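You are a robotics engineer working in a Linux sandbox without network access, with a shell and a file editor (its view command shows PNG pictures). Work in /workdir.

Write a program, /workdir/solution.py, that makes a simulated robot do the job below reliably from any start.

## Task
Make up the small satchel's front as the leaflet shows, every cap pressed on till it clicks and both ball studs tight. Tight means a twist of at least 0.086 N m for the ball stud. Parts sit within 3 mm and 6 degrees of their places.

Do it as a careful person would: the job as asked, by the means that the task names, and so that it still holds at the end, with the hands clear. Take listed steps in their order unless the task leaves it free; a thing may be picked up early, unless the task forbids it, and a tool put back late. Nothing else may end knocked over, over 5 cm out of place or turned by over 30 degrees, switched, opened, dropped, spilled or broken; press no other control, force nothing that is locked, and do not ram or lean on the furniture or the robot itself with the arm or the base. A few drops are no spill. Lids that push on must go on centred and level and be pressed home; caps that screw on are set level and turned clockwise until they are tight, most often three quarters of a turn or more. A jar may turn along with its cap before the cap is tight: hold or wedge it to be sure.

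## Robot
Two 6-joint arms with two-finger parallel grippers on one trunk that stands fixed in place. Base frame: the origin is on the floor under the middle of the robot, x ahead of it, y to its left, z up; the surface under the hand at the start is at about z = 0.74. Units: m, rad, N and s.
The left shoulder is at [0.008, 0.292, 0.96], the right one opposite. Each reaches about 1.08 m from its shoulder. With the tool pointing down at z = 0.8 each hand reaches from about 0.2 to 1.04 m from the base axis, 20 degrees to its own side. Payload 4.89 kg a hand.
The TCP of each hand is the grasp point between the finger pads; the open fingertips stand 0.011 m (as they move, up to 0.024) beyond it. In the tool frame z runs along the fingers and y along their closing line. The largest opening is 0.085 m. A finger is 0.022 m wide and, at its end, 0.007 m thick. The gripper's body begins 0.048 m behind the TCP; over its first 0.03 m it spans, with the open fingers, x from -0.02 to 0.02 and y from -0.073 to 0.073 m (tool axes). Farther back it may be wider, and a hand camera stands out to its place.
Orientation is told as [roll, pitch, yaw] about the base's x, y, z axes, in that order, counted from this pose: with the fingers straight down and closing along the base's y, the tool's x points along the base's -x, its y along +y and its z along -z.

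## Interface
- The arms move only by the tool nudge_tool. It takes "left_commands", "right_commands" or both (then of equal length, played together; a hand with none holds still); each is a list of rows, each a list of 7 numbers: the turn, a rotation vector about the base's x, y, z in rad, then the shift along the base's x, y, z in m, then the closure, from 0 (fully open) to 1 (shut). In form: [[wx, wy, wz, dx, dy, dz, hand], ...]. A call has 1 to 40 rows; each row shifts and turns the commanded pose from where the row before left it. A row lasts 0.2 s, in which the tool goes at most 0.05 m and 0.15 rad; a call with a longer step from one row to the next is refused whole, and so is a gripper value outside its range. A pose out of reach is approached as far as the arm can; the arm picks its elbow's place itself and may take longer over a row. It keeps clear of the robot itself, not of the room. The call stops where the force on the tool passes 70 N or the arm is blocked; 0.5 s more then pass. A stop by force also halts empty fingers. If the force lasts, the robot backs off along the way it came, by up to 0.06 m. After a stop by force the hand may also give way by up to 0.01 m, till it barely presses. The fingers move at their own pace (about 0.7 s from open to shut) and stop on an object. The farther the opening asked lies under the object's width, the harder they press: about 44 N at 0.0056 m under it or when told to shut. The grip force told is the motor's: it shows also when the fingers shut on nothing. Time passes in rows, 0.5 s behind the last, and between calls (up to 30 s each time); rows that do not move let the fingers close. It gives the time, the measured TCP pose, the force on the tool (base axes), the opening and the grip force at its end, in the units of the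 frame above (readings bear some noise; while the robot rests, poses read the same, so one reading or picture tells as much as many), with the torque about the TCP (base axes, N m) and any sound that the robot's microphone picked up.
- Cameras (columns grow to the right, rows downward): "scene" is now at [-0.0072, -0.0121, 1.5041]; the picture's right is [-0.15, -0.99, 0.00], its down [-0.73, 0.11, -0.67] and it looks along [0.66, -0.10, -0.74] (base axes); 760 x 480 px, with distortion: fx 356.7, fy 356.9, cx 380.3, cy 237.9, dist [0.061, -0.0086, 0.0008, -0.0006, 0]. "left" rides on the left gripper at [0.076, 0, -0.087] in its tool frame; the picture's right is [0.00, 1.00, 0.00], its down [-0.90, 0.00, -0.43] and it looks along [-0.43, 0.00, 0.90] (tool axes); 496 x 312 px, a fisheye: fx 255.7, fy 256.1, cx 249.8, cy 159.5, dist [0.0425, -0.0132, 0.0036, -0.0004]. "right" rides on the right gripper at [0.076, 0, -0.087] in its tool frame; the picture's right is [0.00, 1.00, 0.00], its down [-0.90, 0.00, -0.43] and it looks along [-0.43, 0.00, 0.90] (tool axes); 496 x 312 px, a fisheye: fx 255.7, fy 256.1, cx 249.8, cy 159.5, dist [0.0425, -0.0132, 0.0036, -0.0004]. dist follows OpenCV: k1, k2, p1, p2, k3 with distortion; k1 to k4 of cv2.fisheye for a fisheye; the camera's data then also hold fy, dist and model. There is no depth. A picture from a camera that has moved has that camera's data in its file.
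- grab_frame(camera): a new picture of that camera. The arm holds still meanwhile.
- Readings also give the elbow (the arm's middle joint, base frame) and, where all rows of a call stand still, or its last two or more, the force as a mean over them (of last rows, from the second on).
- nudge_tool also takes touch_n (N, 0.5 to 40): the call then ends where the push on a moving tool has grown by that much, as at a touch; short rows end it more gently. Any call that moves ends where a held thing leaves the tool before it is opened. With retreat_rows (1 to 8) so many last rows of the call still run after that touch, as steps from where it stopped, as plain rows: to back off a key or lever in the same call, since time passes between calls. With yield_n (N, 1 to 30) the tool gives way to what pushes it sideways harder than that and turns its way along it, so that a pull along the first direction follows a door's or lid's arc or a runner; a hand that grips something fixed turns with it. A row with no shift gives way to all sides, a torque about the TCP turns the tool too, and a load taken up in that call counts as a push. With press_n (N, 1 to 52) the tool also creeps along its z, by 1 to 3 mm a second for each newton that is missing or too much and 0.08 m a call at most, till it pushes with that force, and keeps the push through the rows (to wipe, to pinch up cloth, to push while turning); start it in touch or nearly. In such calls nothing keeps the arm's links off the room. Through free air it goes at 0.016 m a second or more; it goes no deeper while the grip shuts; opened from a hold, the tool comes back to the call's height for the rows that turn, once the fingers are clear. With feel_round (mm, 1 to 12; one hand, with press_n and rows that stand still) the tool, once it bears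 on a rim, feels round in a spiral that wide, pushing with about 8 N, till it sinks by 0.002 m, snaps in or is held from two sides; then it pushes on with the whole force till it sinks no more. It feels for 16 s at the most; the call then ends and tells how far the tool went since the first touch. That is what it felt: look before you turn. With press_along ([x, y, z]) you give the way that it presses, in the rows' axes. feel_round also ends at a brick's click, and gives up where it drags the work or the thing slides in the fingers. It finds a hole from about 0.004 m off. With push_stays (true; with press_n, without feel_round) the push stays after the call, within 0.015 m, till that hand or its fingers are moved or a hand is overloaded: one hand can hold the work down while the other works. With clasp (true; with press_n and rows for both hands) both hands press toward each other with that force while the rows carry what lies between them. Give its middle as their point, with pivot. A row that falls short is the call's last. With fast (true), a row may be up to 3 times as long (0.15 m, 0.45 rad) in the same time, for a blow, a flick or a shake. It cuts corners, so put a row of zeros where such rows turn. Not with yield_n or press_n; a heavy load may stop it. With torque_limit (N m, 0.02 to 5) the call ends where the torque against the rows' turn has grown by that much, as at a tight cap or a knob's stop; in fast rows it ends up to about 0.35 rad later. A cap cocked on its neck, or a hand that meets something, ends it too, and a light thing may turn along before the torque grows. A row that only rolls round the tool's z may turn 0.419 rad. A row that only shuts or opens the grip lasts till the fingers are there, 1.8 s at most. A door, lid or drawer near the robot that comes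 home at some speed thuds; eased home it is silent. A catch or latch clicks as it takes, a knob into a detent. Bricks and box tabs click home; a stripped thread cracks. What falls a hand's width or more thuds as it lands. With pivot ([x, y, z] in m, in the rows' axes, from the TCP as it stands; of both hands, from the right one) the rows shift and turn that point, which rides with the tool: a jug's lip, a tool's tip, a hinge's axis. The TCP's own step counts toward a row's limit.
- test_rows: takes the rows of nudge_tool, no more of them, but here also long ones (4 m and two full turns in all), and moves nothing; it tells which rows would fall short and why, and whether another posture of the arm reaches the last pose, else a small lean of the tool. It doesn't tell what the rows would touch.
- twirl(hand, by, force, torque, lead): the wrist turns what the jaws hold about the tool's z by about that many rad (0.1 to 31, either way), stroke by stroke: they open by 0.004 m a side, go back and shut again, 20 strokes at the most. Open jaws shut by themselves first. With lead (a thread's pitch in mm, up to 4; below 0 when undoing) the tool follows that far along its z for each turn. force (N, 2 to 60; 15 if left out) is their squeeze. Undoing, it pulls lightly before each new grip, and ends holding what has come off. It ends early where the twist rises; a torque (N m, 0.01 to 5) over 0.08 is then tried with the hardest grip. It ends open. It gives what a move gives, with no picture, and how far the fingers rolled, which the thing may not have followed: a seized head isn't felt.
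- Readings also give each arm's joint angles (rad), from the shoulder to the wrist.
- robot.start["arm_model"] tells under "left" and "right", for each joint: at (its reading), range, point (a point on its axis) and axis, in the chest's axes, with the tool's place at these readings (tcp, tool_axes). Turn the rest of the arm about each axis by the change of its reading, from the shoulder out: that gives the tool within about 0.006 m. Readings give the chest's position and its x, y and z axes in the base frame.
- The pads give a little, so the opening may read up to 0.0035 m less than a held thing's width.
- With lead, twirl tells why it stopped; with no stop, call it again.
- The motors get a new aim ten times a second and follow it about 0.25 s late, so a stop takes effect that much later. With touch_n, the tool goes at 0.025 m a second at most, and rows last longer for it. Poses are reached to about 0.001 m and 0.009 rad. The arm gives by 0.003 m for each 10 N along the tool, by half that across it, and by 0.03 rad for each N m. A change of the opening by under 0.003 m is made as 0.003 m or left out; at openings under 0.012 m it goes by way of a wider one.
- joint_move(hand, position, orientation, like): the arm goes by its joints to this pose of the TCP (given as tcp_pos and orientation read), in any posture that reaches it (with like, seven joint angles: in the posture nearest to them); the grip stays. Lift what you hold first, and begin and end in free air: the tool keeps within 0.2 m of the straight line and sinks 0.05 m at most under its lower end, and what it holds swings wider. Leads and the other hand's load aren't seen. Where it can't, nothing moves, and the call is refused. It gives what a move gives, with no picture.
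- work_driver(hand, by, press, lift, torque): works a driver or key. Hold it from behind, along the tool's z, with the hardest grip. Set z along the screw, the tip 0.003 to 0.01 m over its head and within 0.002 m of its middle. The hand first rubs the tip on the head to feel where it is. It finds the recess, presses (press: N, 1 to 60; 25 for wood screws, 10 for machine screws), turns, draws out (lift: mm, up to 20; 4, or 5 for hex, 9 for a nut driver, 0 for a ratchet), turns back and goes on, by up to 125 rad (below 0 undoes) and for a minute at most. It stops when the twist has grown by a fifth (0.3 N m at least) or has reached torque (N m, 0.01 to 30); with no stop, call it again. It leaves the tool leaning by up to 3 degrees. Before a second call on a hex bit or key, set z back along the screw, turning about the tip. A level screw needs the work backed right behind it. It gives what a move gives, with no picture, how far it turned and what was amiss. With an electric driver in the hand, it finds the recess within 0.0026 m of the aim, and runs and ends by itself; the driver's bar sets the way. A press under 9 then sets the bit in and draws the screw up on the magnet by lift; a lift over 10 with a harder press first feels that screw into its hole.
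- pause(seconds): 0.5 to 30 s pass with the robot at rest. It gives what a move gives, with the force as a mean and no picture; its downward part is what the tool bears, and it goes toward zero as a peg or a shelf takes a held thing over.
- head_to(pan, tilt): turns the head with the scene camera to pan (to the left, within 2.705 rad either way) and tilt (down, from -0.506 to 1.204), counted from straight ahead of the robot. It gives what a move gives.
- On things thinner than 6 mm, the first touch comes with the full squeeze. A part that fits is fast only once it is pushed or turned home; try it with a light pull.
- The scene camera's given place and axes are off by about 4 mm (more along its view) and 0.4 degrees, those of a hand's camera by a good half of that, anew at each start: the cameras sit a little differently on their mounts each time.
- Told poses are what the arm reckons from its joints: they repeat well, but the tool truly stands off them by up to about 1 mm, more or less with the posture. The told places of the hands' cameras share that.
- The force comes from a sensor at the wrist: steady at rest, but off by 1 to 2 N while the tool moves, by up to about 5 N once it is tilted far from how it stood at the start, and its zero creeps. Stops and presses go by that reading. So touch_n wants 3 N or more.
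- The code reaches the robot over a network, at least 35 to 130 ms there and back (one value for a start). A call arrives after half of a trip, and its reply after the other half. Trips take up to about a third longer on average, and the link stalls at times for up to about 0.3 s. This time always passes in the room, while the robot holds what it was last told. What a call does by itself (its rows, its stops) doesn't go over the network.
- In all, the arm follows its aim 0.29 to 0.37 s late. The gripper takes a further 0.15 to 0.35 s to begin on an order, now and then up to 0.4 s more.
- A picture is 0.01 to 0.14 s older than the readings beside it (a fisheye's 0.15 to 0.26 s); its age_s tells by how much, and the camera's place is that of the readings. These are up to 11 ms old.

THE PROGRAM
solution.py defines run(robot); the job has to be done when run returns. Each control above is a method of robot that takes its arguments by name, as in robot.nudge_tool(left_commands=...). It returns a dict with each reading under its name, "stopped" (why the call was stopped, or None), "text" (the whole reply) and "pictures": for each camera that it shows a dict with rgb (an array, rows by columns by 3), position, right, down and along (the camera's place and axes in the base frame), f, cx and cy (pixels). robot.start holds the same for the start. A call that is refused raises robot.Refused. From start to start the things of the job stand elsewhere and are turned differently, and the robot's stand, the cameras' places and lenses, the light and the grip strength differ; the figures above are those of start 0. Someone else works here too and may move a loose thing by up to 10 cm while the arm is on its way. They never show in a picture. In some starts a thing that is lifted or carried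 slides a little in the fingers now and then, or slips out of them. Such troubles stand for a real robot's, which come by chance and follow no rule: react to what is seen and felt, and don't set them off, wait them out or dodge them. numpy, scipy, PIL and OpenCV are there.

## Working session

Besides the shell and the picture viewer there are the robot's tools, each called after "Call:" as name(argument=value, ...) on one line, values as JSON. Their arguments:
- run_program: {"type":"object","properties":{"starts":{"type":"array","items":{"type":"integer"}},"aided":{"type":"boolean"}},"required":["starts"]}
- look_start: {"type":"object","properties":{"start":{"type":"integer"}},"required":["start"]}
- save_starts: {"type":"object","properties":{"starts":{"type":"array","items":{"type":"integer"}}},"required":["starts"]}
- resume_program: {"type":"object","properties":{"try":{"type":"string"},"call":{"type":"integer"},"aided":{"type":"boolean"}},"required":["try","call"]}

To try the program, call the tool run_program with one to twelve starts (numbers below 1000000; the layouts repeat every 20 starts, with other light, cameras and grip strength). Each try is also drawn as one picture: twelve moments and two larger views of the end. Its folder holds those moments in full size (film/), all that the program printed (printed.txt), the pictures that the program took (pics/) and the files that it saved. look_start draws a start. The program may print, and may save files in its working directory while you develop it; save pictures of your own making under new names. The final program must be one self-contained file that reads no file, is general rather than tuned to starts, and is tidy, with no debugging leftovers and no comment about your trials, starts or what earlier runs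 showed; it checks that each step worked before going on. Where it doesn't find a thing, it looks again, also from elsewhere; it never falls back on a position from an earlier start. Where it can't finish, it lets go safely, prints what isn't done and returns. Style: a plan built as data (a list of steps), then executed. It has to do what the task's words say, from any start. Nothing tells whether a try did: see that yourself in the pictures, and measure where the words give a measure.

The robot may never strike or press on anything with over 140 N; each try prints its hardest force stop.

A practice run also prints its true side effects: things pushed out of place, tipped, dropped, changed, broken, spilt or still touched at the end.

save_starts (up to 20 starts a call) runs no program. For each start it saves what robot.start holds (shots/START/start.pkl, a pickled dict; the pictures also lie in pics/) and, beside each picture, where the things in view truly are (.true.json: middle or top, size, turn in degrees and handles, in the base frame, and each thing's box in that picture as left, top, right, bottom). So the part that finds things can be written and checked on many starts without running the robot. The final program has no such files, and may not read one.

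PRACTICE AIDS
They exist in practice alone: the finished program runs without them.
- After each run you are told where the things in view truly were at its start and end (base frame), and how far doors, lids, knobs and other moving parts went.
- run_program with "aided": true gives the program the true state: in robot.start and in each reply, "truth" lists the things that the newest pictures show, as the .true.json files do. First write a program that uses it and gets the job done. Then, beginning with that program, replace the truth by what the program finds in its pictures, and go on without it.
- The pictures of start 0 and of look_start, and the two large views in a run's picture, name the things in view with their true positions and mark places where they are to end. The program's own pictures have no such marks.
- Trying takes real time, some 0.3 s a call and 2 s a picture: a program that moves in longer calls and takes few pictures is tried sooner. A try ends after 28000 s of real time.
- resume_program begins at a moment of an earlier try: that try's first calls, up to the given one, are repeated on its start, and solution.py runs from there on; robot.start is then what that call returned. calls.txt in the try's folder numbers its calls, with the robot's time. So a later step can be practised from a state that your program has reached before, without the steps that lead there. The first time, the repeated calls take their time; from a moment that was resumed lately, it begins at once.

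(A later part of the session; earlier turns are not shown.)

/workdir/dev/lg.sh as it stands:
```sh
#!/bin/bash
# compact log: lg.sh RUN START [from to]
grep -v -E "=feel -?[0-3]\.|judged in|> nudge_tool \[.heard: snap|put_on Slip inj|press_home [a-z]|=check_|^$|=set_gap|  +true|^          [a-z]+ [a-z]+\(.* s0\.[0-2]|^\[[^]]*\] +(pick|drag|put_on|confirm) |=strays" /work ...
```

Call:
run_program(starts=[112,113,114,115,116,117,118,119,120,121,122,123], aided=true)

```text
start 112: the program ran to its end; ended at 659 s after 209 calls; force stops 0; side effects: none; picture: runs/022_start112/film.png
truly, at the start (base frame, m): small satchel middle [0.713, -0.054, 0.77], turned -88.0 degrees; pocket panel middle [0.633, 0.208, 0.759], turned -73.0 degrees; flap panel middle [0.719, 0.234, 0.759], turned -73.0 degrees; cat badge middle [0.817, 0.264, 0.759], turned -73.0 degrees; closing strap middle [0.796, -0.23, 0.759], turned -93.0 degrees; ring tab middle [0.797, 0.339, 0.759], turned -73.0 degrees; silver concho middle [0.834, -0.329, 0.757], turned -93.0 degrees; closing strap middle [0.794, -0.279, 0.759], turned -93.0 degrees; ring tab middle [0.842, 0.19, 0.759], turned -73.0 degrees; silver concho middle [0.832, -0.374, 0.757], turned -93.0 degrees; ball stud middle [0.879, -0.331, 0.768], turned -93.0 degrees; ball stud middle [0.877, -0.376, 0.768], turned -93.0 degrees; rivet cap middle [0.699, -0.322, 0.758], turned -93.0 degrees; rivet cap middle [0.697, -0.366, 0.758], turned -93.0 degrees; rivet cap middle [0.694, -0.411, 0.758], turned -93.0 degrees; rivet cap middle [0.744, -0.324, 0.758], turned -93.0 degrees
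truly, at the end (base frame, m): small satchel middle [0.714, -0.054, 0.77], turned -88.0 degrees; pocket panel middle [0.656, -0.056, 0.784], turned -88.0 degrees; flap panel middle [0.739, -0.054, 0.784], turned -88.0 degrees; cat badge middle [0.817, 0.264, 0.759], turned -73.0 degrees; closing strap middle [0.693, -0.001, 0.788], turned -87.0 degrees; ring tab middle [0.797, 0.339, 0.759], turned -73.0 degrees; silver concho middle [0.834, -0.329, 0.757], turned -93.0 degrees; closing strap middle [0.794, -0.279, 0.759], turned -93.0 degrees; ring tab middle [0.842, 0.19, 0.759], turned -73.0 degrees; silver concho middle [0.651, -0.002, 0.792], turned -118.0 degrees; ball stud middle [0.799, -0.129, 0.748], turned 178.0 degrees; ball stud middle [0.651, -0.002, 0.807], turned -106.0 degrees; rivet cap middle [0.699, -0.322, 0.758], turned -93.0 degrees; rivet cap middle [0.697, -0.366, 0.758], turned -93.0 degrees; rivet cap middle [0.742, -0.369, 0.758], turned -93.0 degrees; rivet cap middle [0.739, -0.414, 0.758], turned -93.0 degrees
injected; trying again
injected; trying again
injected; trying again

start 113: the program ran to its end; ended at 451 s after 195 calls; force stops 0; side effects: none; picture: runs/022_start113/film.png
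truly, at the start (base frame, m): small satchel middle [0.76, -0.036, 0.77], turned 1.0 degrees; pocket panel middle [0.715, 0.213, 0.759], turned -86.0 degrees; flap panel middle [0.805, 0.22, 0.759], turned -86.0 degrees; cat badge middle [0.907, 0.228, 0.759], turned -86.0 degrees; closing strap middle [0.734, -0.244, 0.759], turned -60.0 degrees; ring tab middle [0.903, 0.306, 0.759], turned -86.0 degrees; silver concho middle [0.82, -0.305, 0.757], turned -60.0 degrees; closing strap middle [0.759, -0.286, 0.759], turned -60.0 degrees; ring tab middle [0.915, 0.151, 0.759], turned -86.0 degrees; silver concho middle [0.843, -0.344, 0.757], turned -60.0 degrees; ball stud middle [0.84, -0.272, 0.756], turned 118.0 degrees; ball stud middle [0.864, -0.326, 0.756], turned -155.0 degrees; rivet cap middle [0.704, -0.374, 0.758], turned -60.0 degrees; rivet cap middle [0.726, -0.412, 0.758], turned -60.0 degrees; rivet cap middle [0.749, -0.451, 0.758], turned -60.0 degrees; rivet cap middle [0.743, -0.351, 0.758], turned -60.0 degrees
truly, at the end (base frame, m): small satchel middle [0.76, -0.036, 0.77], turned 1.0 degrees; pocket panel middle [0.715, 0.213, 0.759], turned -86.0 degrees; flap panel middle [0.761, -0.012, 0.784], turned 2.0 degrees; cat badge middle [0.761, -0.01, 0.788], turned 2.0 degrees; closing strap middle [0.734, -0.244, 0.759], turned -60.0 degrees; ring tab middle [0.903, 0.306, 0.759], turned -86.0 degrees; silver concho middle [0.82, -0.305, 0.757], turned -60.0 degrees; closing strap middle [0.759, -0.286, 0.759], turned -60.0 degrees; ring tab middle [0.915, 0.151, 0.759], turned -86.0 degrees; silver concho middle [0.843, -0.344, 0.757], turned -60.0 degrees; ball stud middle [0.84, -0.272, 0.756], turned 118.0 degrees; ball stud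 middle [0.864, -0.326, 0.756], turned -155.0 degrees; rivet cap middle [0.704, -0.374, 0.758], turned -60.0 degrees; rivet cap middle [0.765, -0.39, 0.758], turned -60.0 degrees; duster middle [0.636, 0.517, 0.761], its own corners [[0.588, 0.613, 0.741], [0.62, 0.513, 0.741], [0.753, 0.457, 0.758], [0.573, 0.527, 0.741]], 22% lying open; horsehair brush middle [0.473, 0.758, 0.757], turned -95.0 degrees
injected; trying again
injected; trying again
injected; trying again

start 114: the program ran to its end; ended at 320 s after 143 calls; force stops 0; side effects: none; picture: runs/022_start114/film.png
truly, at the start (base frame, m): small satchel middle [0.633, -0.155, 0.77], turned -92.0 degrees; pocket panel middle [0.52, 0.113, 0.759], turned -88.0 degrees; flap panel middle [0.61, 0.115, 0.759], turned -88.0 degrees; cat badge middle [0.712, 0.118, 0.759], turned -88.0 degrees; closing strap middle [0.577, -0.356, 0.759], turned -106.0 degrees; ring tab middle [0.712, 0.196, 0.759], turned -88.0 degrees; silver concho middle [0.592, -0.461, 0.757], turned -106.0 degrees; closing strap middle [0.564, -0.403, 0.759], turned -106.0 degrees; ring tab middle [0.717, 0.04, 0.759], turned -88.0 degrees; silver concho middle [0.58, -0.504, 0.757], turned -106.0 degrees; ball stud middle [0.636, -0.473, 0.768], turned -106.0 degrees; ball stud middle [0.623, -0.516, 0.768], turned -106.0 degrees; rivet cap middle [0.462, -0.424, 0.758], turned -106.0 degrees; rivet cap middle [0.45, -0.467, 0.758], turned -106.0 degrees; rivet cap middle [0.438, -0.51, 0.758], turned -106.0 degrees; rivet cap middle [0.506, -0.436, 0.758], turned -106.0 degrees
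truly, at the end (base frame, m): small satchel middle [0.633, -0.155, 0.77], turned -92.0 degrees; pocket panel middle [0.576, -0.153, 0.784], turned -92.0 degrees; flap panel middle [0.658, -0.156, 0.784], turned -92.0 degrees; cat badge middle [0.731, 0.134, 0.759], turned -90.0 degrees; closing strap middle [0.577, -0.356, 0.759], turned -106.0 degrees; ring tab middle [0.734, 0.213, 0.759], turned -90.0 degrees; silver concho middle [0.592, -0.461, 0.757], turned -106.0 degrees; closing strap middle [0.564, -0.403, 0.759], turned -106.0 degrees; ring tab middle [0.737, 0.058, 0.759], turned -89.0 degrees; silver concho middle [0.58, -0.504, 0.757], turned -106.0 degrees; ball stud middle [0.636, -0.473, 0.768], turned -106.0 degrees; ball stud middle [0.623, -0.516, 0.768], turned -106.0 degrees; rivet cap middle [0.462, -0.424, 0.758], turned -106.0 degrees; rivet cap middle [0.45, -0.467, 0.758], turned -106.0 degrees; rivet cap middle [0.569, -0.242, 0.79], turned -164.0 degrees; rivet cap middle [0.506, -0.436, 0.758], turned -106.0 degrees
injected; trying again
injected; trying again
injected; trying again

start 115: the program ran to its end; ended at 154 s after 49 calls; force stops 0; side effects: none; picture: runs/022_start115/film.png
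truly, at the start (base frame, m): small satchel middle [0.758, -0.042, 0.77], turned -87.0 degrees; pocket panel middle [0.572, 0.253, 0.759], turned -103.0 degrees; flap panel middle [0.659, 0.232, 0.759], turned -103.0 degrees; cat badge middle [0.759, 0.209, 0.759], turned -103.0 degrees; closing strap middle [0.706, -0.237, 0.759], turned -88.0 degrees; ring tab middle [0.779, 0.284, 0.759], turned -103.0 degrees; silver concho middle [0.752, -0.333, 0.757], turned -88.0 degrees; closing strap middle [0.708, -0.286, 0.759], turned -88.0 degrees; ring tab middle [0.743, 0.132, 0.759], turned -103.0 degrees; silver concho middle [0.754, -0.378, 0.757], turned -88.0 degrees; ball stud middle [0.797, -0.331, 0.768], turned -88.0 degrees; ball stud middle [0.799, -0.376, 0.768], turned -88.0 degrees; rivet cap middle [0.618, -0.337, 0.758], turned -88.0 degrees; rivet cap middle [0.619, -0.382, 0.758], turned -88.0 degrees; rivet cap middle [0.621, -0.427, 0.758], turned -88.0 degrees; rivet cap middle [0.663, -0.336, 0.758], turned -88.0 degrees
truly, at the end (base frame, m): small satchel middle [0.758, -0.042, 0.77], turned -87.0 degrees; pocket panel middle [0.572, 0.253, 0.759], turned -103.0 degrees; flap panel middle [0.659, 0.232, 0.759], turned -103.0 degrees; cat badge middle [0.759, 0.209, 0.759], turned -103.0 degrees; closing strap middle [0.706, -0.237, 0.759], turned -88.0 degrees; ring tab middle [0.779, 0.284, 0.759], turned -103.0 degrees; silver concho middle [0.752, -0.333, 0.757], turned -88.0 degrees; closing strap middle [0.708, -0.286, 0.759], turned -88.0 degrees; ring tab middle [0.743, 0.132, 0.759], turned -103.0 degrees; silver concho middle [0.754, -0.378, 0.757], turned -88.0 degrees; ball stud middle [0.797, -0.331, 0.768], turned -88.0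 degrees; ball stud middle [0.799, -0.376, 0.768], turned -88.0 degrees; rivet cap middle [0.618, -0.337, 0.758], turned -88.0 degrees; rivet cap middle [0.619, -0.382, 0.758], turned -88.0 degrees; rivet cap middle [0.621, -0.427, 0.758], turned -88.0 degrees; rivet cap middle [0.663, -0.336, 0.758], turned -88.0 degrees
the left camera does not show the satchel; trying again
the left camera does not show the satchel; trying again
the left camera does not show the satchel; trying again
the left camera does not show the satchel; trying again
the left camera does not show the satchel; trying again
the left camera does not show the satchel; trying again
the left camera does not show the satchel; trying again
the left camera does not show the satchel; trying again
the left camera does not show the satchel; trying again
the left camera does not show the satchel; trying again
the left camera does not show the satchel; trying again
the left camera does not show the satchel; trying again
the left camera does not show the satchel; trying again
the left camera does not show the satchel; trying again
the left camera does not show the satchel; trying again
the left camera does not show the satchel; trying again
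Stopped: could not survey the table. Not done: lay the flap panel at (0, 42.1) mm; lay the pocket panel at (0, -40.1) mm; press the rivet cap at (-89.2, -44.1) mm; press the rivet cap at (89.2, -44.1) mm; lay the cat badge at (0, 44.5) mm; press the nose cap at (0, 27) mm; press the eye cap at (-15, 50) mm; press the eye cap at (15, 50) mm; lay the closing strap at (-54.1, -2) mm; lay the closing strap at (54.1, -2) mm; lay the ring tab at (-89.2, 48.1) mm; lay the ring tab at (89.2, 48.1) mm; press the rivet cap at (-89.2, 48.1) mm; press the rivet cap at (-54.1, 48.1) mm; press the rivet cap at (54.1, 48.1) mm; press the rivet cap at (89.2, 48.1) mm; lay the silver concho at (-54.1, -44.1) mm; lay the silver concho at (54.1, -44.1) mm; screw the ball stud at (-54.1, -44.1) mm; screw the ball stud at (54.1, -44.1) mm

start 116: the program ran to its end; ended at 410 s after 179 calls; force stops 0; side effects: none; picture: runs/022_start116/film.png
truly, at the start (base frame, m): small satchel middle [0.737, -0.153, 0.77], turned -94.0 degrees; pocket panel middle [0.643, 0.105, 0.759], turned -79.0 degrees; flap panel middle [0.731, 0.122, 0.759], turned -79.0 degrees; cat badge middle [0.832, 0.142, 0.759], turned -79.0 degrees; closing strap middle [0.714, -0.366, 0.759], turned -82.0 degrees; ring tab middle [0.819, 0.219, 0.759], turned -79.0 degrees; silver concho middle [0.77, -0.456, 0.757], turned -82.0 degrees; closing strap middle [0.721, -0.414, 0.759], turned -82.0 degrees; ring tab middle [0.85, 0.066, 0.759], turned -79.0 degrees; silver concho middle [0.777, -0.5, 0.757], turned -82.0 degrees; ball stud middle [0.815, -0.45, 0.768], turned -82.0 degrees; ball stud middle [0.798, -0.492, 0.756], turned -134.0 degrees; rivet cap middle [0.637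, -0.474, 0.758], turned -82.0 degrees; rivet cap middle [0.643, -0.519, 0.758], turned -82.0 degrees; rivet cap middle [0.649, -0.564, 0.758], turned -82.0 degrees; rivet cap middle [0.681, -0.468, 0.758], turned -82.0 degrees
truly, at the end (base frame, m): small satchel middle [0.737, -0.153, 0.77], turned -94.0 degrees; pocket panel middle [0.681, -0.149, 0.784], turned -94.0 degrees; flap panel middle [0.763, -0.155, 0.784], turned -94.0 degrees; cat badge middle [0.832, 0.142, 0.759], turned -79.0 degrees; closing strap middle [0.516, -0.049, 0.742], turned -90.0 degrees; ring tab middle [0.819, 0.219, 0.759], turned -79.0 degrees; silver concho middle [0.77, -0.456, 0.757], turned -82.0 degrees; closing strap middle [0.723, -0.097, 0.788], turned -94.0 degrees; ring tab middle [0.85, 0.066, 0.759], turned -79.0 degrees; silver concho middle [0.777, -0.5, 0.757], turned -82.0 degrees; ball stud middle [0.815, -0.45, 0.768], turned -82.0 degrees; ball stud middle [0.798, -0.492, 0.756], turned -134.0 degrees; rivet cap middle [0.681, -0.468, 0.758], turned -82.0 degrees; duster middle [0.586, 0.417, 0.761], its own corners [[0.538, 0.513, 0.741], [0.57, 0.413, 0.741], [0.703, 0.357, 0.758], [0.523, 0.426, 0.741]], 22% lying open; horsehair brush middle [0.423, 0.658, 0.757], turned -95.0 degrees; rivet board middle [0.73, -0.456, 0.749], turned -82.0 degrees
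injected; trying again
the closing strap does not go over its posts; trying again
gave up 9 no closing strap lies where a hand can take it
injected; trying again

start 117: the program ran to its end; ended at 691 s after 291 calls; force stops 0; side effects: none; picture: runs/022_start117/film.png
truly, at the start (base frame, m): small satchel middle [0.806, -0.052, 0.77], turned -88.0 degrees; pocket panel middle [0.687, 0.237, 0.759], turned -93.0 degrees; flap panel middle [0.777, 0.231, 0.759], turned -93.0 degrees; cat badge middle [0.879, 0.226, 0.759], turned -93.0 degrees; closing strap middle [0.697, -0.25, 0.759], turned -96.0 degrees; ring tab middle [0.886, 0.303, 0.759], turned -93.0 degrees; silver concho middle [0.73, -0.351, 0.757], turned -96.0 degrees; closing strap middle [0.692, -0.299, 0.759], turned -96.0 degrees; ring tab middle [0.877, 0.148, 0.759], turned -93.0 degrees; silver concho middle [0.726, -0.396, 0.757], turned -96.0 degrees; ball stud middle [0.798, -0.36, 0.756], turned -36.0 degrees; ball stud middle [0.784, -0.42, 0.756], turned 32.0 degrees; rivet cap middle [0.596, -0.338, 0.758], turned -96.0 degrees; rivet cap middle [0.592, -0.383, 0.758], turned -96.0 degrees; rivet cap middle [0.587, -0.427, 0.758], turned -96.0 degrees; rivet cap middle [0.641, -0.342, 0.758], turned -96.0 degrees
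truly, at the end (base frame, m): small satchel middle [0.806, -0.052, 0.77], turned -88.0 degrees; pocket panel middle [0.687, 0.237, 0.759], turned -93.0 degrees; flap panel middle [0.832, -0.051, 0.784], turned -88.0 degrees; cat badge middle [0.879, 0.226, 0.759], turned -93.0 degrees; closing strap middle [0.697, -0.25, 0.759], turned -96.0 degrees; ring tab middle [0.846, 0.037, 0.788], turned -98.0 degrees; silver concho middle [0.73, -0.351, 0.757], turned -96.0 degrees; closing strap middle [0.692, -0.299, 0.759], turned -96.0 degrees; ring tab middle [0.851, -0.139, 0.788], turned -89.0 degrees; silver concho middle [0.726, -0.396, 0.757], turned -96.0 degrees; ball stud middle [0.798, -0.36, 0.756], turned -36.0 degrees; ball stud middle [0.784, -0.42, 0.756], turned 32.0 degrees; rivet cap middle [0.596, -0.338, 0.758], turned -96.0 degrees; rivet cap middle [0.835, 0.038, 0.794], turned -64.0 degrees; rivet cap middle [0.587, -0.427, 0.758], turned -96.0 degrees; rivet cap middle [0.641, -0.342, 0.758], turned -96.0 degrees
injected; trying again
the fingers did not get round the ring tab; trying again
injected; trying again
injected; trying again

start 118: the program ran to its end; ended at 979 s after 310 calls; force stops 1, the hardest at 70 N; side effects: none; picture: runs/022_start118/film.png
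truly, at the start (base frame, m): small satchel middle [0.605, -0.14, 0.77], turned -10.0 degrees; pocket panel middle [0.489, 0.122, 0.759], turned -92.0 degrees; flap panel middle [0.579, 0.119, 0.759], turned -92.0 degrees; cat badge middle [0.682, 0.116, 0.759], turned -92.0 degrees; closing strap middle [0.65, -0.355, 0.759], turned -78.0 degrees; ring tab middle [0.686, 0.194, 0.759], turned -92.0 degrees; silver concho middle [0.712, -0.441, 0.757], turned -78.0 degrees; closing strap middle [0.66, -0.403, 0.759], turned -78.0 degrees; ring tab middle [0.682, 0.038, 0.759], turned -92.0 degrees; silver concho middle [0.721, -0.485, 0.757], turned -78.0 degrees; ball stud middle [0.756, -0.432, 0.768], turned -78.0 degrees; ball stud middle [0.765, -0.476, 0.768], turned -78.0 degrees; rivet cap middle [0.579, -0.468, 0.758], turned -78.0 degrees; rivet cap middle [0.588, -0.512, 0.758], turned -78.0 degrees; rivet cap middle [0.597, -0.556, 0.758], turned -78.0 degrees; rivet cap middle [0.623, -0.459, 0.758], turned -78.0 degrees
truly, at the end (base frame, m): small satchel middle [0.631, -0.14, 0.77], turned -9.0 degrees; pocket panel middle [0.622, -0.196, 0.784], turned -10.0 degrees; flap panel middle [0.635, -0.116, 0.784], turned -10.0 degrees; cat badge middle [0.682, 0.116, 0.759], turned -92.0 degrees; closing strap middle [0.65, -0.355, 0.759], turned -78.0 degrees; ring tab middle [0.686, 0.194, 0.759], turned -92.0 degrees; silver concho middle [0.712, -0.441, 0.757], turned -78.0 degrees; closing strap middle [0.575, -0.148, 0.788], turned -10.0 degrees; ring tab middle [0.682, 0.038, 0.759], turned -92.0 degrees; silver concho middle [0.568, -0.191, 0.792], turned -48.0 degrees; ball stud middle [0.585, -0.252, 0.748], turned -23.0 degrees; ball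 stud middle [0.568, -0.191, 0.807], turned -98.0 degrees; rivet cap middle [0.579, -0.468, 0.758], turned -78.0 degrees; rivet cap middle [0.597, -0.556, 0.758], turned -78.0 degrees; rivet cap middle [0.623, -0.459, 0.758], turned -78.0 degrees; rivet cap middle [0.632, -0.503, 0.758], turned -78.0 degrees
injected; trying again
the fingers did not get round the pocket panel; trying again
injected; trying again
injected; trying again

start 119: the program ran to its end; ended at 432 s after 181 calls; force stops 0; side effects: none; picture: runs/022_start119/film.png
truly, at the start (base frame, m): small satchel middle [0.758, -0.047, 0.77], turned -83.0 degrees; pocket panel middle [0.633, 0.231, 0.759], turned -82.0 degrees; flap panel middle [0.722, 0.244, 0.759], turned -82.0 degrees; cat badge middle [0.823, 0.258, 0.759], turned -82.0 degrees; closing strap middle [0.787, -0.223, 0.759], turned -86.0 degrees; ring tab middle [0.814, 0.336, 0.759], turned -82.0 degrees; silver concho middle [0.836, -0.317, 0.757], turned -86.0 degrees; closing strap middle [0.79, -0.272, 0.759], turned -86.0 degrees; ring tab middle [0.837, 0.182, 0.759], turned -82.0 degrees; silver concho middle [0.839, -0.362, 0.757], turned -86.0 degrees; ball stud middle [0.881, -0.314, 0.768], turned -86.0 degrees; ball stud middle [0.89, -0.341, 0.756], turned 104.0 degrees; rivet cap middle [0.701, -0.326, 0.758], turned -86.0 degrees; rivet cap middle [0.704, -0.371, 0.758], turned -86.0 degrees; rivet cap middle [0.707, -0.416, 0.758], turned -86.0 degrees; rivet cap middle [0.746, -0.323, 0.758], turned -86.0 degrees
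truly, at the end (base frame, m): small satchel middle [0.758, -0.047, 0.77], turned -83.0 degrees; pocket panel middle [0.633, 0.231, 0.759], turned -82.0 degrees; flap panel middle [0.784, -0.044, 0.784], turned -82.0 degrees; cat badge middle [0.785, -0.044, 0.788], turned -82.0 degrees; closing strap middle [0.787, -0.223, 0.759], turned -86.0 degrees; ring tab middle [0.814, 0.336, 0.759], turned -82.0 degrees; silver concho middle [0.836, -0.317, 0.757], turned -86.0 degrees; closing strap middle [0.79, -0.272, 0.759], turned -86.0 degrees; ring tab middle [0.837, 0.182, 0.759], turned -82.0 degrees; silver concho middle [0.839, -0.362, 0.757], turned -86.0 degrees; ball stud middle [0.881, -0.314, 0.768], turned -86.0 degrees; ball stud middle [0.89, -0.341, 0.756], turned 104.0 degrees; rivet cap middle [0.701, -0.326, 0.758], turned -86.0 degrees; rivet cap middle [0.704, -0.371, 0.758], turned -86.0 degrees; duster middle [0.586, 0.517, 0.761], its own corners [[0.538, 0.613, 0.741], [0.57, 0.513, 0.741], [0.703, 0.457, 0.758], [0.523, 0.527, 0.741]], 22% lying open; horsehair brush middle [0.423, 0.758, 0.757], turned -95.0 degrees
injected; trying again
injected; trying again
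injected; trying again

start 120: the program ran to its end; ended at 389 s after 160 calls; force stops 0; side effects: none; picture: runs/022_start120/film.png
truly, at the start (base frame, m): small satchel middle [0.715, -0.137, 0.77], turned -87.0 degrees; pocket panel middle [0.569, 0.182, 0.759], turned -104.0 degrees; flap panel middle [0.656, 0.16, 0.759], turned -104.0 degrees; cat badge middle [0.756, 0.134, 0.759], turned -104.0 degrees; closing strap middle [0.632, -0.363, 0.759], turned -73.0 degrees; ring tab middle [0.777, 0.209, 0.759], turned -104.0 degrees; silver concho middle [0.703, -0.443, 0.757], turned -73.0 degrees; closing strap middle [0.647, -0.41, 0.759], turned -73.0 degrees; ring tab middle [0.739, 0.058, 0.759], turned -104.0 degrees; silver concho middle [0.716, -0.486, 0.757], turned -73.0 degrees; ball stud middle [0.73, -0.428, 0.756], turned -52.0 degrees; ball stud middle [0.759, -0.472, 0.768], turned -73.0 degrees; rivet cap middle [0.574, -0.483, 0.758], turned -73.0 degrees; rivet cap middle [0.587, -0.526, 0.758], turned -73.0 degrees; rivet cap middle [0.601, -0.569, 0.758], turned -73.0 degrees; rivet cap middle [0.617, -0.47, 0.758], turned -73.0 degrees
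truly, at the end (base frame, m): small satchel middle [0.714, -0.137, 0.77], turned -88.0 degrees; pocket panel middle [0.658, -0.14, 0.784], turned -88.0 degrees; flap panel middle [0.738, -0.135, 0.784], turned -88.0 degrees; cat badge middle [0.757, 0.135, 0.759], turned -105.0 degrees; closing strap middle [0.632, -0.363, 0.759], turned -73.0 degrees; ring tab middle [0.778, 0.21, 0.759], turned -105.0 degrees; silver concho middle [0.703, -0.443, 0.757], turned -73.0 degrees; closing strap middle [0.647, -0.41, 0.759], turned -73.0 degrees; ring tab middle [0.739, 0.059, 0.759], turned -105.0 degrees; silver concho middle [0.716, -0.486, 0.757], turned -73.0 degrees; ball stud middle [0.73, -0.428, 0.756], turned -52.0 degrees; ball stud middle [0.759, -0.472, 0.768], turned -73.0 degrees; rivet cap middle [0.65, -0.05, 0.791], turned -20.0 degrees; eye cap middle [0.66, -0.456, 0.758], turned -73.0 degrees; duster middle [0.536, 0.417, 0.761], its own corners [[0.488, 0.513, 0.741], [0.52, 0.413, 0.741], [0.653, 0.357, 0.758], [0.473, 0.426, 0.741]], 22% lying open; horsehair brush middle [0.373, 0.658, 0.757], turned -95.0 degrees
injected; trying again
injected; trying again
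injected; trying again

start 121: the program ran to its end; ended at 550 s after 259 calls; force stops 0; side effects: none; picture: runs/022_start121/film.png
truly, at the start (base frame, m): small satchel middle [0.658, -0.05, 0.77], turned 168.0 degrees; pocket panel middle [0.575, 0.201, 0.759], turned -81.0 degrees; flap panel middle [0.664, 0.215, 0.759], turned -81.0 degrees; cat badge middle [0.765, 0.231, 0.759], turned -81.0 degrees; closing strap middle [0.683, -0.261, 0.759], turned -70.0 degrees; ring tab middle [0.756, 0.308, 0.759], turned -81.0 degrees; silver concho middle [0.757, -0.337, 0.757], turned -70.0 degrees; closing strap middle [0.7, -0.307, 0.759], turned -70.0 degrees; ring tab middle [0.78, 0.154, 0.759], turned -81.0 degrees; silver concho middle [0.772, -0.379, 0.757], turned -70.0 degrees; ball stud middle [0.809, -0.303, 0.756], turned -3.0 degrees; ball stud middle [0.826, -0.379, 0.756], turned -4.0 degrees; rivet cap middle [0.63, -0.384, 0.758], turned -70.0 degrees; rivet cap middle [0.646, -0.426, 0.758], turned -70.0 degrees; rivet cap middle [0.661, -0.468, 0.758], turned -70.0 degrees; rivet cap middle [0.672, -0.368, 0.758], turned -70.0 degrees
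truly, at the end (base frame, m): small satchel middle [0.659, -0.05, 0.77], turned 168.0 degrees; pocket panel middle [0.575, 0.201, 0.759], turned -81.0 degrees; flap panel middle [0.653, -0.075, 0.784], turned 168.0 degrees; cat badge middle [0.654, -0.078, 0.788], turned 168.0 degrees; closing strap middle [0.683, -0.261, 0.759], turned -70.0 degrees; ring tab middle [0.756, 0.308, 0.759], turned -81.0 degrees; silver concho middle [0.757, -0.337, 0.757], turned -70.0 degrees; closing strap middle [0.7, -0.307, 0.759], turned -70.0 degrees; ring tab middle [0.78, 0.154, 0.759], turned -81.0 degrees; silver concho middle [0.772, -0.379, 0.757], turned -70.0 degrees; ball stud middle [0.809, -0.303, 0.756], turned -3.0 degrees; ball stud middle [0.826, -0.379, 0.756], turned -4.0 degrees; rivet cap middle [0.672, -0.368, 0.758], turned -70.0 degrees; eye cap middle [0.637, -0.079, 0.794], turned -91.0 degrees; nose cap middle [0.657, -0.059, 0.794], turned -63.0 degrees; duster middle [0.536, 0.517, 0.761], its own corners [[0.488, 0.613, 0.741], [0.52, 0.513, 0.741], [0.653, 0.457, 0.758], [0.473, 0.527, 0.741]], 22% lying open
injected; trying again
injected; trying again
injected; trying again
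injected; trying again

start 122: the program ran to its end; ended at 486 s after 196 calls; force stops 0; side effects: none; picture: runs/022_start122/film.png
truly, at the start (base frame, m): small satchel middle [0.667, -0.069, 0.77], turned 0.0 degrees; pocket panel middle [0.577, 0.181, 0.759], turned -79.0 degrees; flap panel middle [0.666, 0.198, 0.759], turned -79.0 degrees; cat badge middle [0.766, 0.219, 0.759], turned -79.0 degrees; closing strap middle [0.63, -0.241, 0.759], turned -89.0 degrees; ring tab middle [0.753, 0.296, 0.759], turned -79.0 degrees; silver concho middle [0.674, -0.337, 0.757], turned -89.0 degrees; closing strap middle [0.63, -0.29, 0.759], turned -89.0 degrees; ring tab middle [0.784, 0.143, 0.759], turned -79.0 degrees; silver concho middle [0.675, -0.382, 0.757], turned -89.0 degrees; ball stud middle [0.719, -0.337, 0.768], turned -89.0 degrees; ball stud middle [0.781, -0.397, 0.748], turned -16.0 degrees; rivet cap middle [0.539, -0.339, 0.758], turned -89.0 degrees; rivet cap middle [0.54, -0.384, 0.758], turned -89.0 degrees; rivet cap middle [0.54, -0.429, 0.758], turned -89.0 degrees; rivet cap middle [0.584, -0.338, 0.758], turned -89.0 degrees
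truly, at the end (base frame, m): small satchel middle [0.667, -0.069, 0.77], turned 0.0 degrees; pocket panel middle [0.666, -0.126, 0.784], turned 0.0 degrees; flap panel middle [0.668, -0.044, 0.784], turned 0.0 degrees; cat badge middle [0.766, 0.219, 0.759], turned -79.0 degrees; closing strap middle [0.613, -0.086, 0.788], turned 0.0 degrees; ring tab middle [0.753, 0.296, 0.759], turned -79.0 degrees; silver concho middle [0.674, -0.337, 0.757], turned -89.0 degrees; closing strap middle [0.721, -0.088, 0.788], turned 0.0 degrees; ring tab middle [0.784, 0.143, 0.759], turned -79.0 degrees; silver concho middle [0.675, -0.382, 0.757], turned -89.0 degrees; ball stud middle [0.719, -0.337, 0.768], turned -89.0 degrees; ball stud middle [0.781, -0.397, 0.748], turned -16.0 degrees; rivet cap middle [0.539, -0.339, 0.758], turned -89.0 degrees; rivet cap middle [0.613, -0.038, 0.794], turned -180.0 degrees; rivet cap middle [0.54, -0.429, 0.758], turned -89.0 degrees; rivet cap middle [0.584, -0.338, 0.758], turned -89.0 degrees
injected; trying again
injected; trying again
injected; trying again
the fingers did not get round the rivet cap; trying again

start 123: the program ran to its end; ended at 1621 s after 754 calls; force stops 0; side effects: none; picture: runs/022_start123/film.png
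truly, at the start (base frame, m): small satchel middle [0.681, -0.038, 0.77], turned -88.0 degrees; pocket panel middle [0.528, 0.26, 0.759], turned -102.0 degrees; flap panel middle [0.616, 0.241, 0.759], turned -102.0 degrees; cat badge middle [0.716, 0.22, 0.759], turned -102.0 degrees; closing strap middle [0.62, -0.253, 0.759], turned -115.0 degrees; ring tab middle [0.734, 0.296, 0.759], turned -102.0 degrees; silver concho middle [0.619, -0.359, 0.757], turned -115.0 degrees; closing strap middle [0.599, -0.297, 0.759], turned -115.0 degrees; ring tab middle [0.702, 0.143, 0.759], turned -102.0 degrees; silver concho middle [0.6, -0.4, 0.757], turned -115.0 degrees; ball stud middle [0.659, -0.378, 0.768], turned -115.0 degrees; ball stud middle [0.641, -0.419, 0.768], turned -115.0 degrees; rivet cap middle [0.496, -0.303, 0.758], turned -115.0 degrees; rivet cap middle [0.477, -0.343, 0.758], turned -115.0 degrees; rivet cap middle [0.458, -0.384, 0.758], turned -115.0 degrees; rivet cap middle [0.537, -0.321, 0.758], turned -115.0 degrees
truly, at the end (base frame, m): small satchel middle [0.681, -0.038, 0.77], turned -88.0 degrees; pocket panel middle [0.528, 0.26, 0.759], turned -102.0 degrees; flap panel middle [0.706, -0.037, 0.784], turned -87.0 degrees; cat badge middle [0.716, 0.22, 0.759], turned -102.0 degrees; closing strap middle [0.62, -0.253, 0.759], turned -115.0 degrees; ring tab middle [0.733, 0.262, 0.75], turned -117.0 degrees; silver concho middle [0.619, -0.359, 0.757], turned -115.0 degrees; closing strap middle [0.599, -0.297, 0.759], turned -115.0 degrees; ring tab middle [0.707, 0.095, 0.746], turned -118.0 degrees; silver concho middle [0.6, -0.4, 0.757], turned -115.0 degrees; ball stud middle [0.659, -0.378, 0.768], turned -115.0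 degrees; ball stud middle [0.641, -0.419, 0.768], turned -115.0 degrees; rivet cap middle [0.708, 0.053, 0.794], turned -110.0 degrees; rivet cap middle [0.448, 0.0, 0.743], turned 8.0 degrees; rivet cap middle [0.458, -0.384, 0.758], turned -115.0 degrees; rivet cap middle [0.537, -0.321, 0.758], turned -115.0 degrees
injected; trying again
the fingers did not get round the ring tab; trying again
the fingers did not get round the ring tab; trying again
the fingers did not get round the ring tab; trying again
the fingers did not get round the ring tab; trying again
the fingers did not get round the ring tab; trying again
the fingers did not get round the ring tab; trying again
the fingers did not get round the ring tab; trying again
the fingers did not get round the ring tab; trying again
the fingers did not get round the ring tab; trying again
the fingers did not get round the ring tab; trying again
the fingers did not get round the ring tab; trying again
the fingers did not get round the ring tab; trying again
the fingers did not get round the ring tab; trying again
the fingers did not get round the ring tab; trying again
the fingers did not get round the ring tab; trying again
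gave up 10 could not lay the ring tab at (-89.2, 48.1) mm
injected; trying again
the fingers did not get round the ring tab; trying again
the fingers did not get round the ring tab; trying again
the fingers did not get round the ring tab; trying again
the fingers did not get round the ring tab; trying again
the fingers did not get round the ring tab; trying again
the fingers did not get round the ring tab; trying again
the fingers did not get round the ring tab; trying again
the fingers did not get round the ring tab; trying again
the fingers did not get round the ring tab; trying again
the fingers did not get round the ring tab; trying again
the fingers did not get round the ring tab; trying again
the fingers did not get round the ring tab; trying again
the fingers did not get round the ring tab; trying again
the fingers did not get round the ring tab; trying again
the fingers did not get round the ring tab; trying again
gave up 11 could not lay the ring tab at (89.2, 48.1) mm
injected; trying again
```

```bash
cd /workdir; echo 123; grep -E "=choose|=feel|=set_gap asked [0-9.]+ gap [0-9.]+ grip [1-9]|DROPPED|judged in pick" runs/022_start123/log.txt | awk '/DROPPED/{f=1} f' | sed -e 's/\.[0-9] / /g; s/  */ /g; s/ cpu.*//; s/ -> .*final/ F/; s/ -> .*STAGE/ STAGE/; s/ d \[.*//' | cut -c1-170 | head -22; echo 116; dev/lg.sh 022 116 | awk '/====== 8/{f=1} f' | head -24
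```

```text
123
[ 51 146 p17] @@@@ DROPPED ring tab 4 (713 51 839 y2 t0.2)
[ 65 170 p23] =choose Move right ring tab(694 115 752 y-98 t0.0) s0.68 c3 hand(705 113 768 y81 t0.0) F
[ 68 176 p24] judged in pick ring tab(694 115 752 y-98 t0.0) s0.63 col 1.00
[ 70 180 p24] =feel -0 xy [-0.53 -0.93] F[0 0 0.2] (4,)
[ 71 182 p24] =set_gap asked 45 gap 51 grip 19 F[-0 0 2.3]
[ 85 208 p30] =choose Move right ring tab(694 115 752 y-98 t0.0) s0.63 c3 hand(705 113 768 y-98 t0.0) F
[ 88 217 p31] judged in pick ring tab(694 115 752 y-98 t0.0) s0.74 col 1.00
[ 90 220 p31] =feel -0 xy [0.14 0 ] F[ 0 -0 0.2] (4,)
[ 91 222 p31] =set_gap asked 45 gap 51 grip 19 F[ 1. -0 3. ]
[ 105 248 p37] =choose Move left ring tab(694 115 752 y-98 t0.0) s0.68 c3 hand(705 113 768 y81 t0.0) F
[ 109 261 p38] judged in pick ring tab(695 115 752 y-98 t0.0) s0.78 col 1.00
[ 111 264 p38] =feel -0 xy [0.51 0.45] F[0 0 1.3] (4,)
[ 112 266 p38] =set_gap asked 45 gap 51 grip 19 F[1. 0 3.1]
[ 126 292 p44] =choose Move left ring tab(694 116 752 y-98 t0.0) s0.72 c3 hand(705 114 768 y-98 t0.0) F
[ 129 302 p45] judged in pick ring tab(694 116 752 y-98 t0.0) s0.80 col 1.00
[ 131 306 p45] =feel -0 xy [0 0.12] F[-0 0 1.7] (4,)
[ 132 308 p45] =set_gap asked 45 gap 51 grip 18 F[-0 0 3.6]
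[ 146 335 p51] =choose Move left ring tab(693 116 752 y-98 t0.0) s0.74 c8 hand(704 114 768 y82 t0.0) F
[ 149 345 p52] judged in pick ring tab(693 116 752 y-98 t0.0) s0.78 col 1.00
[ 151 348 p52] =feel -0 xy [ 0.32 -0.09] F[0 1. 1.8] (4,)
[ 152 350 p52] =set_gap asked 45 gap 51 grip 19 F[0 1. 3.8]
[ 166 377 p58] =choose Move left ring tab(693 116 752 y-98 t0.0) s0.74 c8 hand(704 114 768 y-98 t0.0) F
116
[ 58 156 p19] ====== 8 lay the closing strap at (-54.1, -2) mm
[ 58 156 p19] =choose Move right closing strap(719 -415 761 y-82 t0) s0.56 c0 hand(721 -414 780 y8 t0) -> (723 -98 809 y-3 t0) final
[ 65 170 p20] @@@@ DROPPED closing strap 4 (723 -295 840 y3 t0)
[ 67 173 p20] search closing strap [ 723.79 -295.65 840.07]
 closing strap(641 -182 767 y-3 t74) s0.36
 closing strap(830 -389 743 y7 t180) s0.34
 closing strap(703 -354 743 y97 t180) s0.32
[ 73 180 p23] inspect closing strap(641 -182 767 y-3 t74) s0.36
 closing strap(654 -175 781 y176 t124) s0.41
[ 79 217 p26] =choose Move right closing strap(712 -366 761 y-81 t0) s0.50 c0 hand(714 -366 780 y8 t0) -> (723 -98 809 y-3 t0) final
[ 90 248 p28] =feel 16 xy [-0.01 0.02] F[-0 -0 0.2] (4,)
[ 91 250 p28] =feel 14 xy [0.39 0.12] F[-0 -0 1.5] (7,)
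[ 99 261 p29] =feel 15 xy [ 0 -0.06] F[-0 -0 0.8] (4,)
[ 100 262 p29] =feel 15 xy [-0 0.14] F[-0 -0 0.8] (7,)
[ 107 271 p30] =feel 15 xy [ 0.22 -0 ] F[-1. -0 1.4] (4,)
[ 108 273 p30] =feel 15 xy [ 0.22 -0 ] F[-0 0 0.8] (7,)
[ 108 273 p30] !! put_on Trouble the closing strap does not go over its posts
[ 108 273 p30] set_down (518 -49 744 y-90 t0)
[ 111 279 p30] =feel 8 xy [0.27 0.29] F[-0 -0 -0.1] ()
[ 113 282 p30] inspect closing strap(518 -49 744 y-90 t0) s1.00
 closing strap(522 -49 749 y-90 t0) s0.65
[ 119 290 p33] =choose Move right closing strap(522 -49 749 y-90 t0) s0.65 c0 hand(524 -49 768 y0 t0) -> (723 -98 809 y-3 t0) final
[ 139 328 p36] ====== 9 lay the closing strap at (54.1, -2) mm
[ 139 328 p36] !! choose GiveUp no closing strap lies where a hand can take it
```

```bash
cd /workdir; echo 117; grep -E "====|=choose|judged in (confirm|check_load) ring|=feel|DROPPED|TIPPED" runs/022_start117/log.txt | awk '/====== 10/{f=1} f' | grep -v -E "=feel -?0\." | sed -e 's/\.[0-9] / /g; s/  */ /g; s/ cpu.*//; s/ d \[.*//' | cut -c1-190 | head -50
```

```text
117
[ 45 137 p16] ====== 10 lay the ring tab at (-89.2, 48.1) mm
[ 45 137 p16] =choose Move left ring tab(873 303 761 y-93 t0.0) s0.72 c1 hand(879 303 780 y-3 t0.0) -> (840 39 809 y1 t0.0) final
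[ 52 151 p17] @@@@ DROPPED ring tab 5 (856 153 839 y-0 t0.2)
[ 66 179 p23] =choose Move left ring tab(866 239 764 y-94 t0.0) s0.66 c2 hand(872 238 785 y-4 t0.0) -> (840 39 810 y1 t0.0) final
[ 75 198 p25] judged in check_load ring tab(835 38 810 y-88 t0.2) s0.55 col 0.96
[ 75 198 p25] judged in check_load ring tab(834 38 810 y-88 t0.4) s0.57 col 0.96
[ 81 209 p25] =feel 1 xy [0.16 0 ] F[0 0. 0.3] (4,)
[ 84 212 p26] judged in confirm ring tab(834 38 790 y-89 t0.9) s0.73 col 0.99
[ 84 212 p26] ====== 11 lay the ring tab at (89.2, 48.1) mm
[ 84 212 p26] =choose Move left ring tab(864 148 761 y-93 t0.0) s0.74 c6 hand(850 148 783 y-3 t30.0) -> (825 -140 812 y1 t30.0) final
[ 104 248 p33] =choose Move left ring tab(867 148 761 y-85 t0.0) s0.79 c6 hand(869 148 783 y4 t30.0) -> (841 -140 812 y1 t30.0) final
[ 112 266 p34] @@@@ DROPPED ring tab 4 (858 40 840 y3 t30.0)
[ 126 298 p40] =choose Move left ring tab(834 102 744 y150 t0.0) s0.68 c8 hand(833 100 766 y-120 t30.0) -> (841 -140 812 y1 t30.0) final
[ 137 323 p42] judged in check_load ring tab(839 -140 809 y-88 t0.3) s0.63 col 1.00
[ 137 323 p42] judged in check_load ring tab(840 -140 809 y-89 t0.2) s0.65 col 1.00
[ 139 328 p42] =feel 1 xy [ 0.02 -0.09] F[0 0 2.6] (4,)
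[ 142 331 p43] judged in confirm ring tab(838 -139 790 y-89 t0.3) s0.73 col 0.90
[ 142 331 p43] ====== 12 press the rivet cap at (-89.2, 48.1) mm
[ 142 331 p43] =choose Move right rivet cap(589 -381 755 y-0 t0.0) s0.69 c1 hand(589 -381 780 y-0 t0.0) -> (833 38 815 y1 t0.0) final
[ 153 361 p44] @@@@ TIPPED rivet cap (587 -10 778 y90 t76.0)
[ 165 391 p50] =choose Move right rivet cap(598 -57 746 y0 t180.0) s0.68 c34 hand(587 -57 765 y0 t48.0) -> (581 -26 785 y105 t84.0) STAGE lean -48 part(586 -47 789 y105 t48.0)
[ 174 424 p51] =feel 2 xy [-0.25 -0.13] F[-4 2 0. ] ()
[ 182 436 p54] =choose Move right rivet cap(591 -17 746 y0 t180.0) s0.44 c34 hand(580 -17 765 y0 t48.0) -> (581 -26 785 y105 t84.0) STAGE lean -48 part(586 -47 789 y105 t48.0)
[ 191 466 p55] =feel 1 xy [ 0. -0.78] F[-5 1 5.6] ()
[ 199 478 p58] =choose Move right rivet cap(568 -31 746 y-0 t180.0) s0.37 c34 hand(558 -31 765 y-0 t48.0) -> (581 -26 785 y105 t84.0) STAGE lean -48 part(586 -47 789 y105 t48.0)
[ 209 508 p59] =feel 2 xy [-0.27 -0.24] F[-4 3 0.6] ()
[ 217 521 p62] =choose Move right rivet cap(577 -9 746 y0 t180.0) s0.37 c34 hand(566 -9 765 y0 t48.0) -> (581 -26 785 y105 t84.0) STAGE lean -48 part(586 -47 789 y105 t48.0)
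[ 226 554 p63] =feel 1 xy [0.11 0.14] F[-4 2 0. ] ()
[ 234 566 p66] =choose Move right rivet cap(632 -37 746 y0 t180.0) s0.73 c34 hand(621 -37 765 y0 t48.0) -> (581 -26 785 y105 t84.0) STAGE lean -48 part(586 -47 789 y105 t48.0)
[ 243 596 p67] =feel 2 xy [-0.48 -0.41] F[-4 2 -0.3] ()
[ 251 609 p70] =choose Move right rivet cap(580 -8 746 y-51 t83.3) s0.83 c15 hand(582 -12 768 y105 t8.3) -> (587 -29 760 y90 t75.0) STAGE lean -15 part(587 -49 752 y-15 t0.0)
[ 261 636 p71] =feel 14 xy [-0.33 -0.26] F[-3 1 1.3] ()
[ 269 648 p74] =choose Move left rivet cap(583 -49 740 y-0 t0.0) s0.74 c0 hand(583 -49 765 y-0 t0.0) -> (833 38 815 y1 t0.0) final
[ 286 680 p76] =feel 2 xy [-0.26 -0.23] F[ 0 -0 1.3] (4,)
[ 287 683 p76] =feel 12 xy [0 0.4] F[-0 0. 1.1] (15, 0.0012)
```

```bash
cd /workdir; f(){ sed -e 's/\.[0-9] / /g; s/\.[0-9])/)/g; s/  */ /g; s/ cpu.*//; s/ d \[.*//; s/ -> .*final/ F/; s/ -> .*STAGE/ STAGE/; s/ part(.*//' | cut -c1-${1:-150}; }; echo 118; grep -E "====|=choose|DROPPED|!! [pdts].* Trouble|force|> nudge_tool \[\] ." runs/022_start118/log.txt | f | head -24; echo 114; grep -E "====|=choose|DROPPED|TIPPED|=feel" runs/022_start114/log.txt | f | head -9; echo flips; grep -h -E "TIPPED|DROPPED (eye|nose|rivet)|=choose.*cap\(.* t(1[0-9][0-9]|[4-9][0-9])\.[0-9]\) s|=choose.*cap.*final" runs/022_start{113,114,119,120,121,122,123,116}/log.txt | awk '/@@@@/{printf "\n%s %s:",($0~/TIPPED/?"TIP":"DROP"),""; on=1; next} on{match($0,/cap\([^)]*\)/); s=substr($0,RSTART,RLENGTH); n=split(s,a," "); printf " %s",a[n]; if($0~/final/) on=0}'
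```

```text
118
[ 28 86 p13] ====== 0 lay the flap panel at (0, 42) mm
[ 28 86 p13] =choose Move right flap panel(578 118 761 y-91 t0) s0.70 c0 hand(578 118 776 y-91 t0) F
[ 46 137 p16] ====== 1 lay the pocket panel at (0, -40) mm
[ 46 137 p16] =choose Move right pocket panel(488 121 761 y-91 t0) s0.69 c0 hand(488 121 776 y-91 t0) F
[ 53 153 p17] @@@@ DROPPED pocket panel 12 (595 -196 839 y-10 t0)
[ 67 187 p23] =choose Move right pocket panel(579 -153 788 y-19 t0) s0.67 c3 hand(612 -165 804 y-19 t0) F
[ 72 205 p24] !! pick Trouble the fingers did not get round the pocket panel
[ 86 236 p30] =choose Drag right pocket panel(579 -155 786 y-19 t0) s0.68 c0 hand(579 -155 810 y-9 t0) way [ -8.33 -18.18 0. ]
[ 96 264 p33] =choose Drag right pocket panel(573 -168 786 y-9 t0) s0.90 c0 hand(573 -168 810 y-9 t0) way [19.72 -3.34 0. ]
[ 106 292 p36] =choose Drag right pocket panel(579 -168 786 y-9 t0) s0.90 c0 hand(579 -168 810 y35 t0) way [19.72 -3.34 0. ]
[ 116 319 p39] =choose Drag right pocket panel(587 -167 786 y-9 t0) s0.90 c0 hand(587 -167 810 y-9 t0) way [19.72 -3.34 0. ]
[ 126 346 p42] =choose Drag right pocket panel(594 -168 786 y-9 t0) s0.91 c0 hand(594 -168 810 y35 t0) way [19.72 -3.34 0. ]
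[ 136 374 p45] =choose Drag right pocket panel(601 -168 786 y-9 t0) s0.90 c0 hand(601 -168 810 y-9 t0) way [-19.91 -1.88 0. ]
[ 146 402 p48] =choose Drag right pocket panel(586 -166 786 y-9 t0) s0.88 c0 hand(586 -166 810 y-54 t0) way [-19.72 3.34 0. ]
[ 156 432 p51] =choose Drag right pocket panel(568 -163 786 y-9 t0) s0.91 c0 hand(568 -163 810 y35 t0) way [-19.72 3.34 0. ]
[ 166 460 p54] =choose Move right pocket panel(550 -159 786 y-9 t0) s0.90 c3 hand(481 -148 801 y-9 t0) F
[ 185 500 p60] > nudge_tool [] stopped in row 12 (right hand): the force on the tool passed its limit at 70 N (the readings are from after the stop); 
[ 188 503 p61] ====== 8 lay the closing strap at (-54.1, -2) mm
[ 188 503 p61] =choose Move right closing strap(659 -404 761 y-78 t0) s0.65 c0 hand(661 -403 780 y11 t0) F
[ 204 529 p64] ====== 16 lay the silver concho at (-54.1, -44) mm
[ 204 529 p64] =choose Move right silver concho(721 -486 755 y0 t0) s0.64 c0 hand(721 -486 778 y-30 t0) F
[ 212 546 p65] @@@@ DROPPED silver concho 13 (568 -192 839 y5 t0)
[ 226 567 p71] ====== 18 screw the ball stud at (-54.1, -44) mm
[ 238 593 p77] =choose Move right ball stud(755 -433 755 y0 t0) s0.67 c0 hand(755 -433 781 y0 t0) F
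114
[ 28 83 p13] ====== 0 lay the flap panel at (0, 42) mm
[ 28 83 p13] =choose Move right flap panel(609 115 761 y-88 t0) s0.71 c0 hand(609 115 776 y91 t0) F
[ 32 112 p14] =feel -0 xy [ 0.07 -0.38] F[1. 0 0.2] (4,)
[ 35 118 p14] @@@@ DROPPED flap panel 11 (656 -156 840 y88 t0)
[ 49 144 p20] ====== 1 lay the pocket panel at (0, -40) mm
[ 49 144 p20] =choose Move right pocket panel(519 113 761 y-88 t0) s0.67 c0 hand(519 113 776 y-88 t0) F
[ 53 159 p21] =feel -0 xy [-0.03 -0.34] F[ 0 -0 0.2] (4,)
[ 60 172 p22] =feel 1 xy [-0.03 -0.02] F[-0 -0 2.5] (4,)
[ 63 175 p23] ====== 2 press the rivet cap at (-89.2, -44) mm
flips

DROP : t0.0)
TIP : t180.0) t180.0) t0.0)
TIP : t0.0)
DROP : t0.0)
DROP : t0.0)
TIP : t180.0) t0.0)
TIP : t0.0)
DROP : t0.0)
TIP : t0.0)
DROP : t180.0) t180.0) t90.0) t0.0)
DROP : t0.0)
DROP : t0.0)
TIP : t180.0) t180.0) t0.0)
DROP : t0.0)
```

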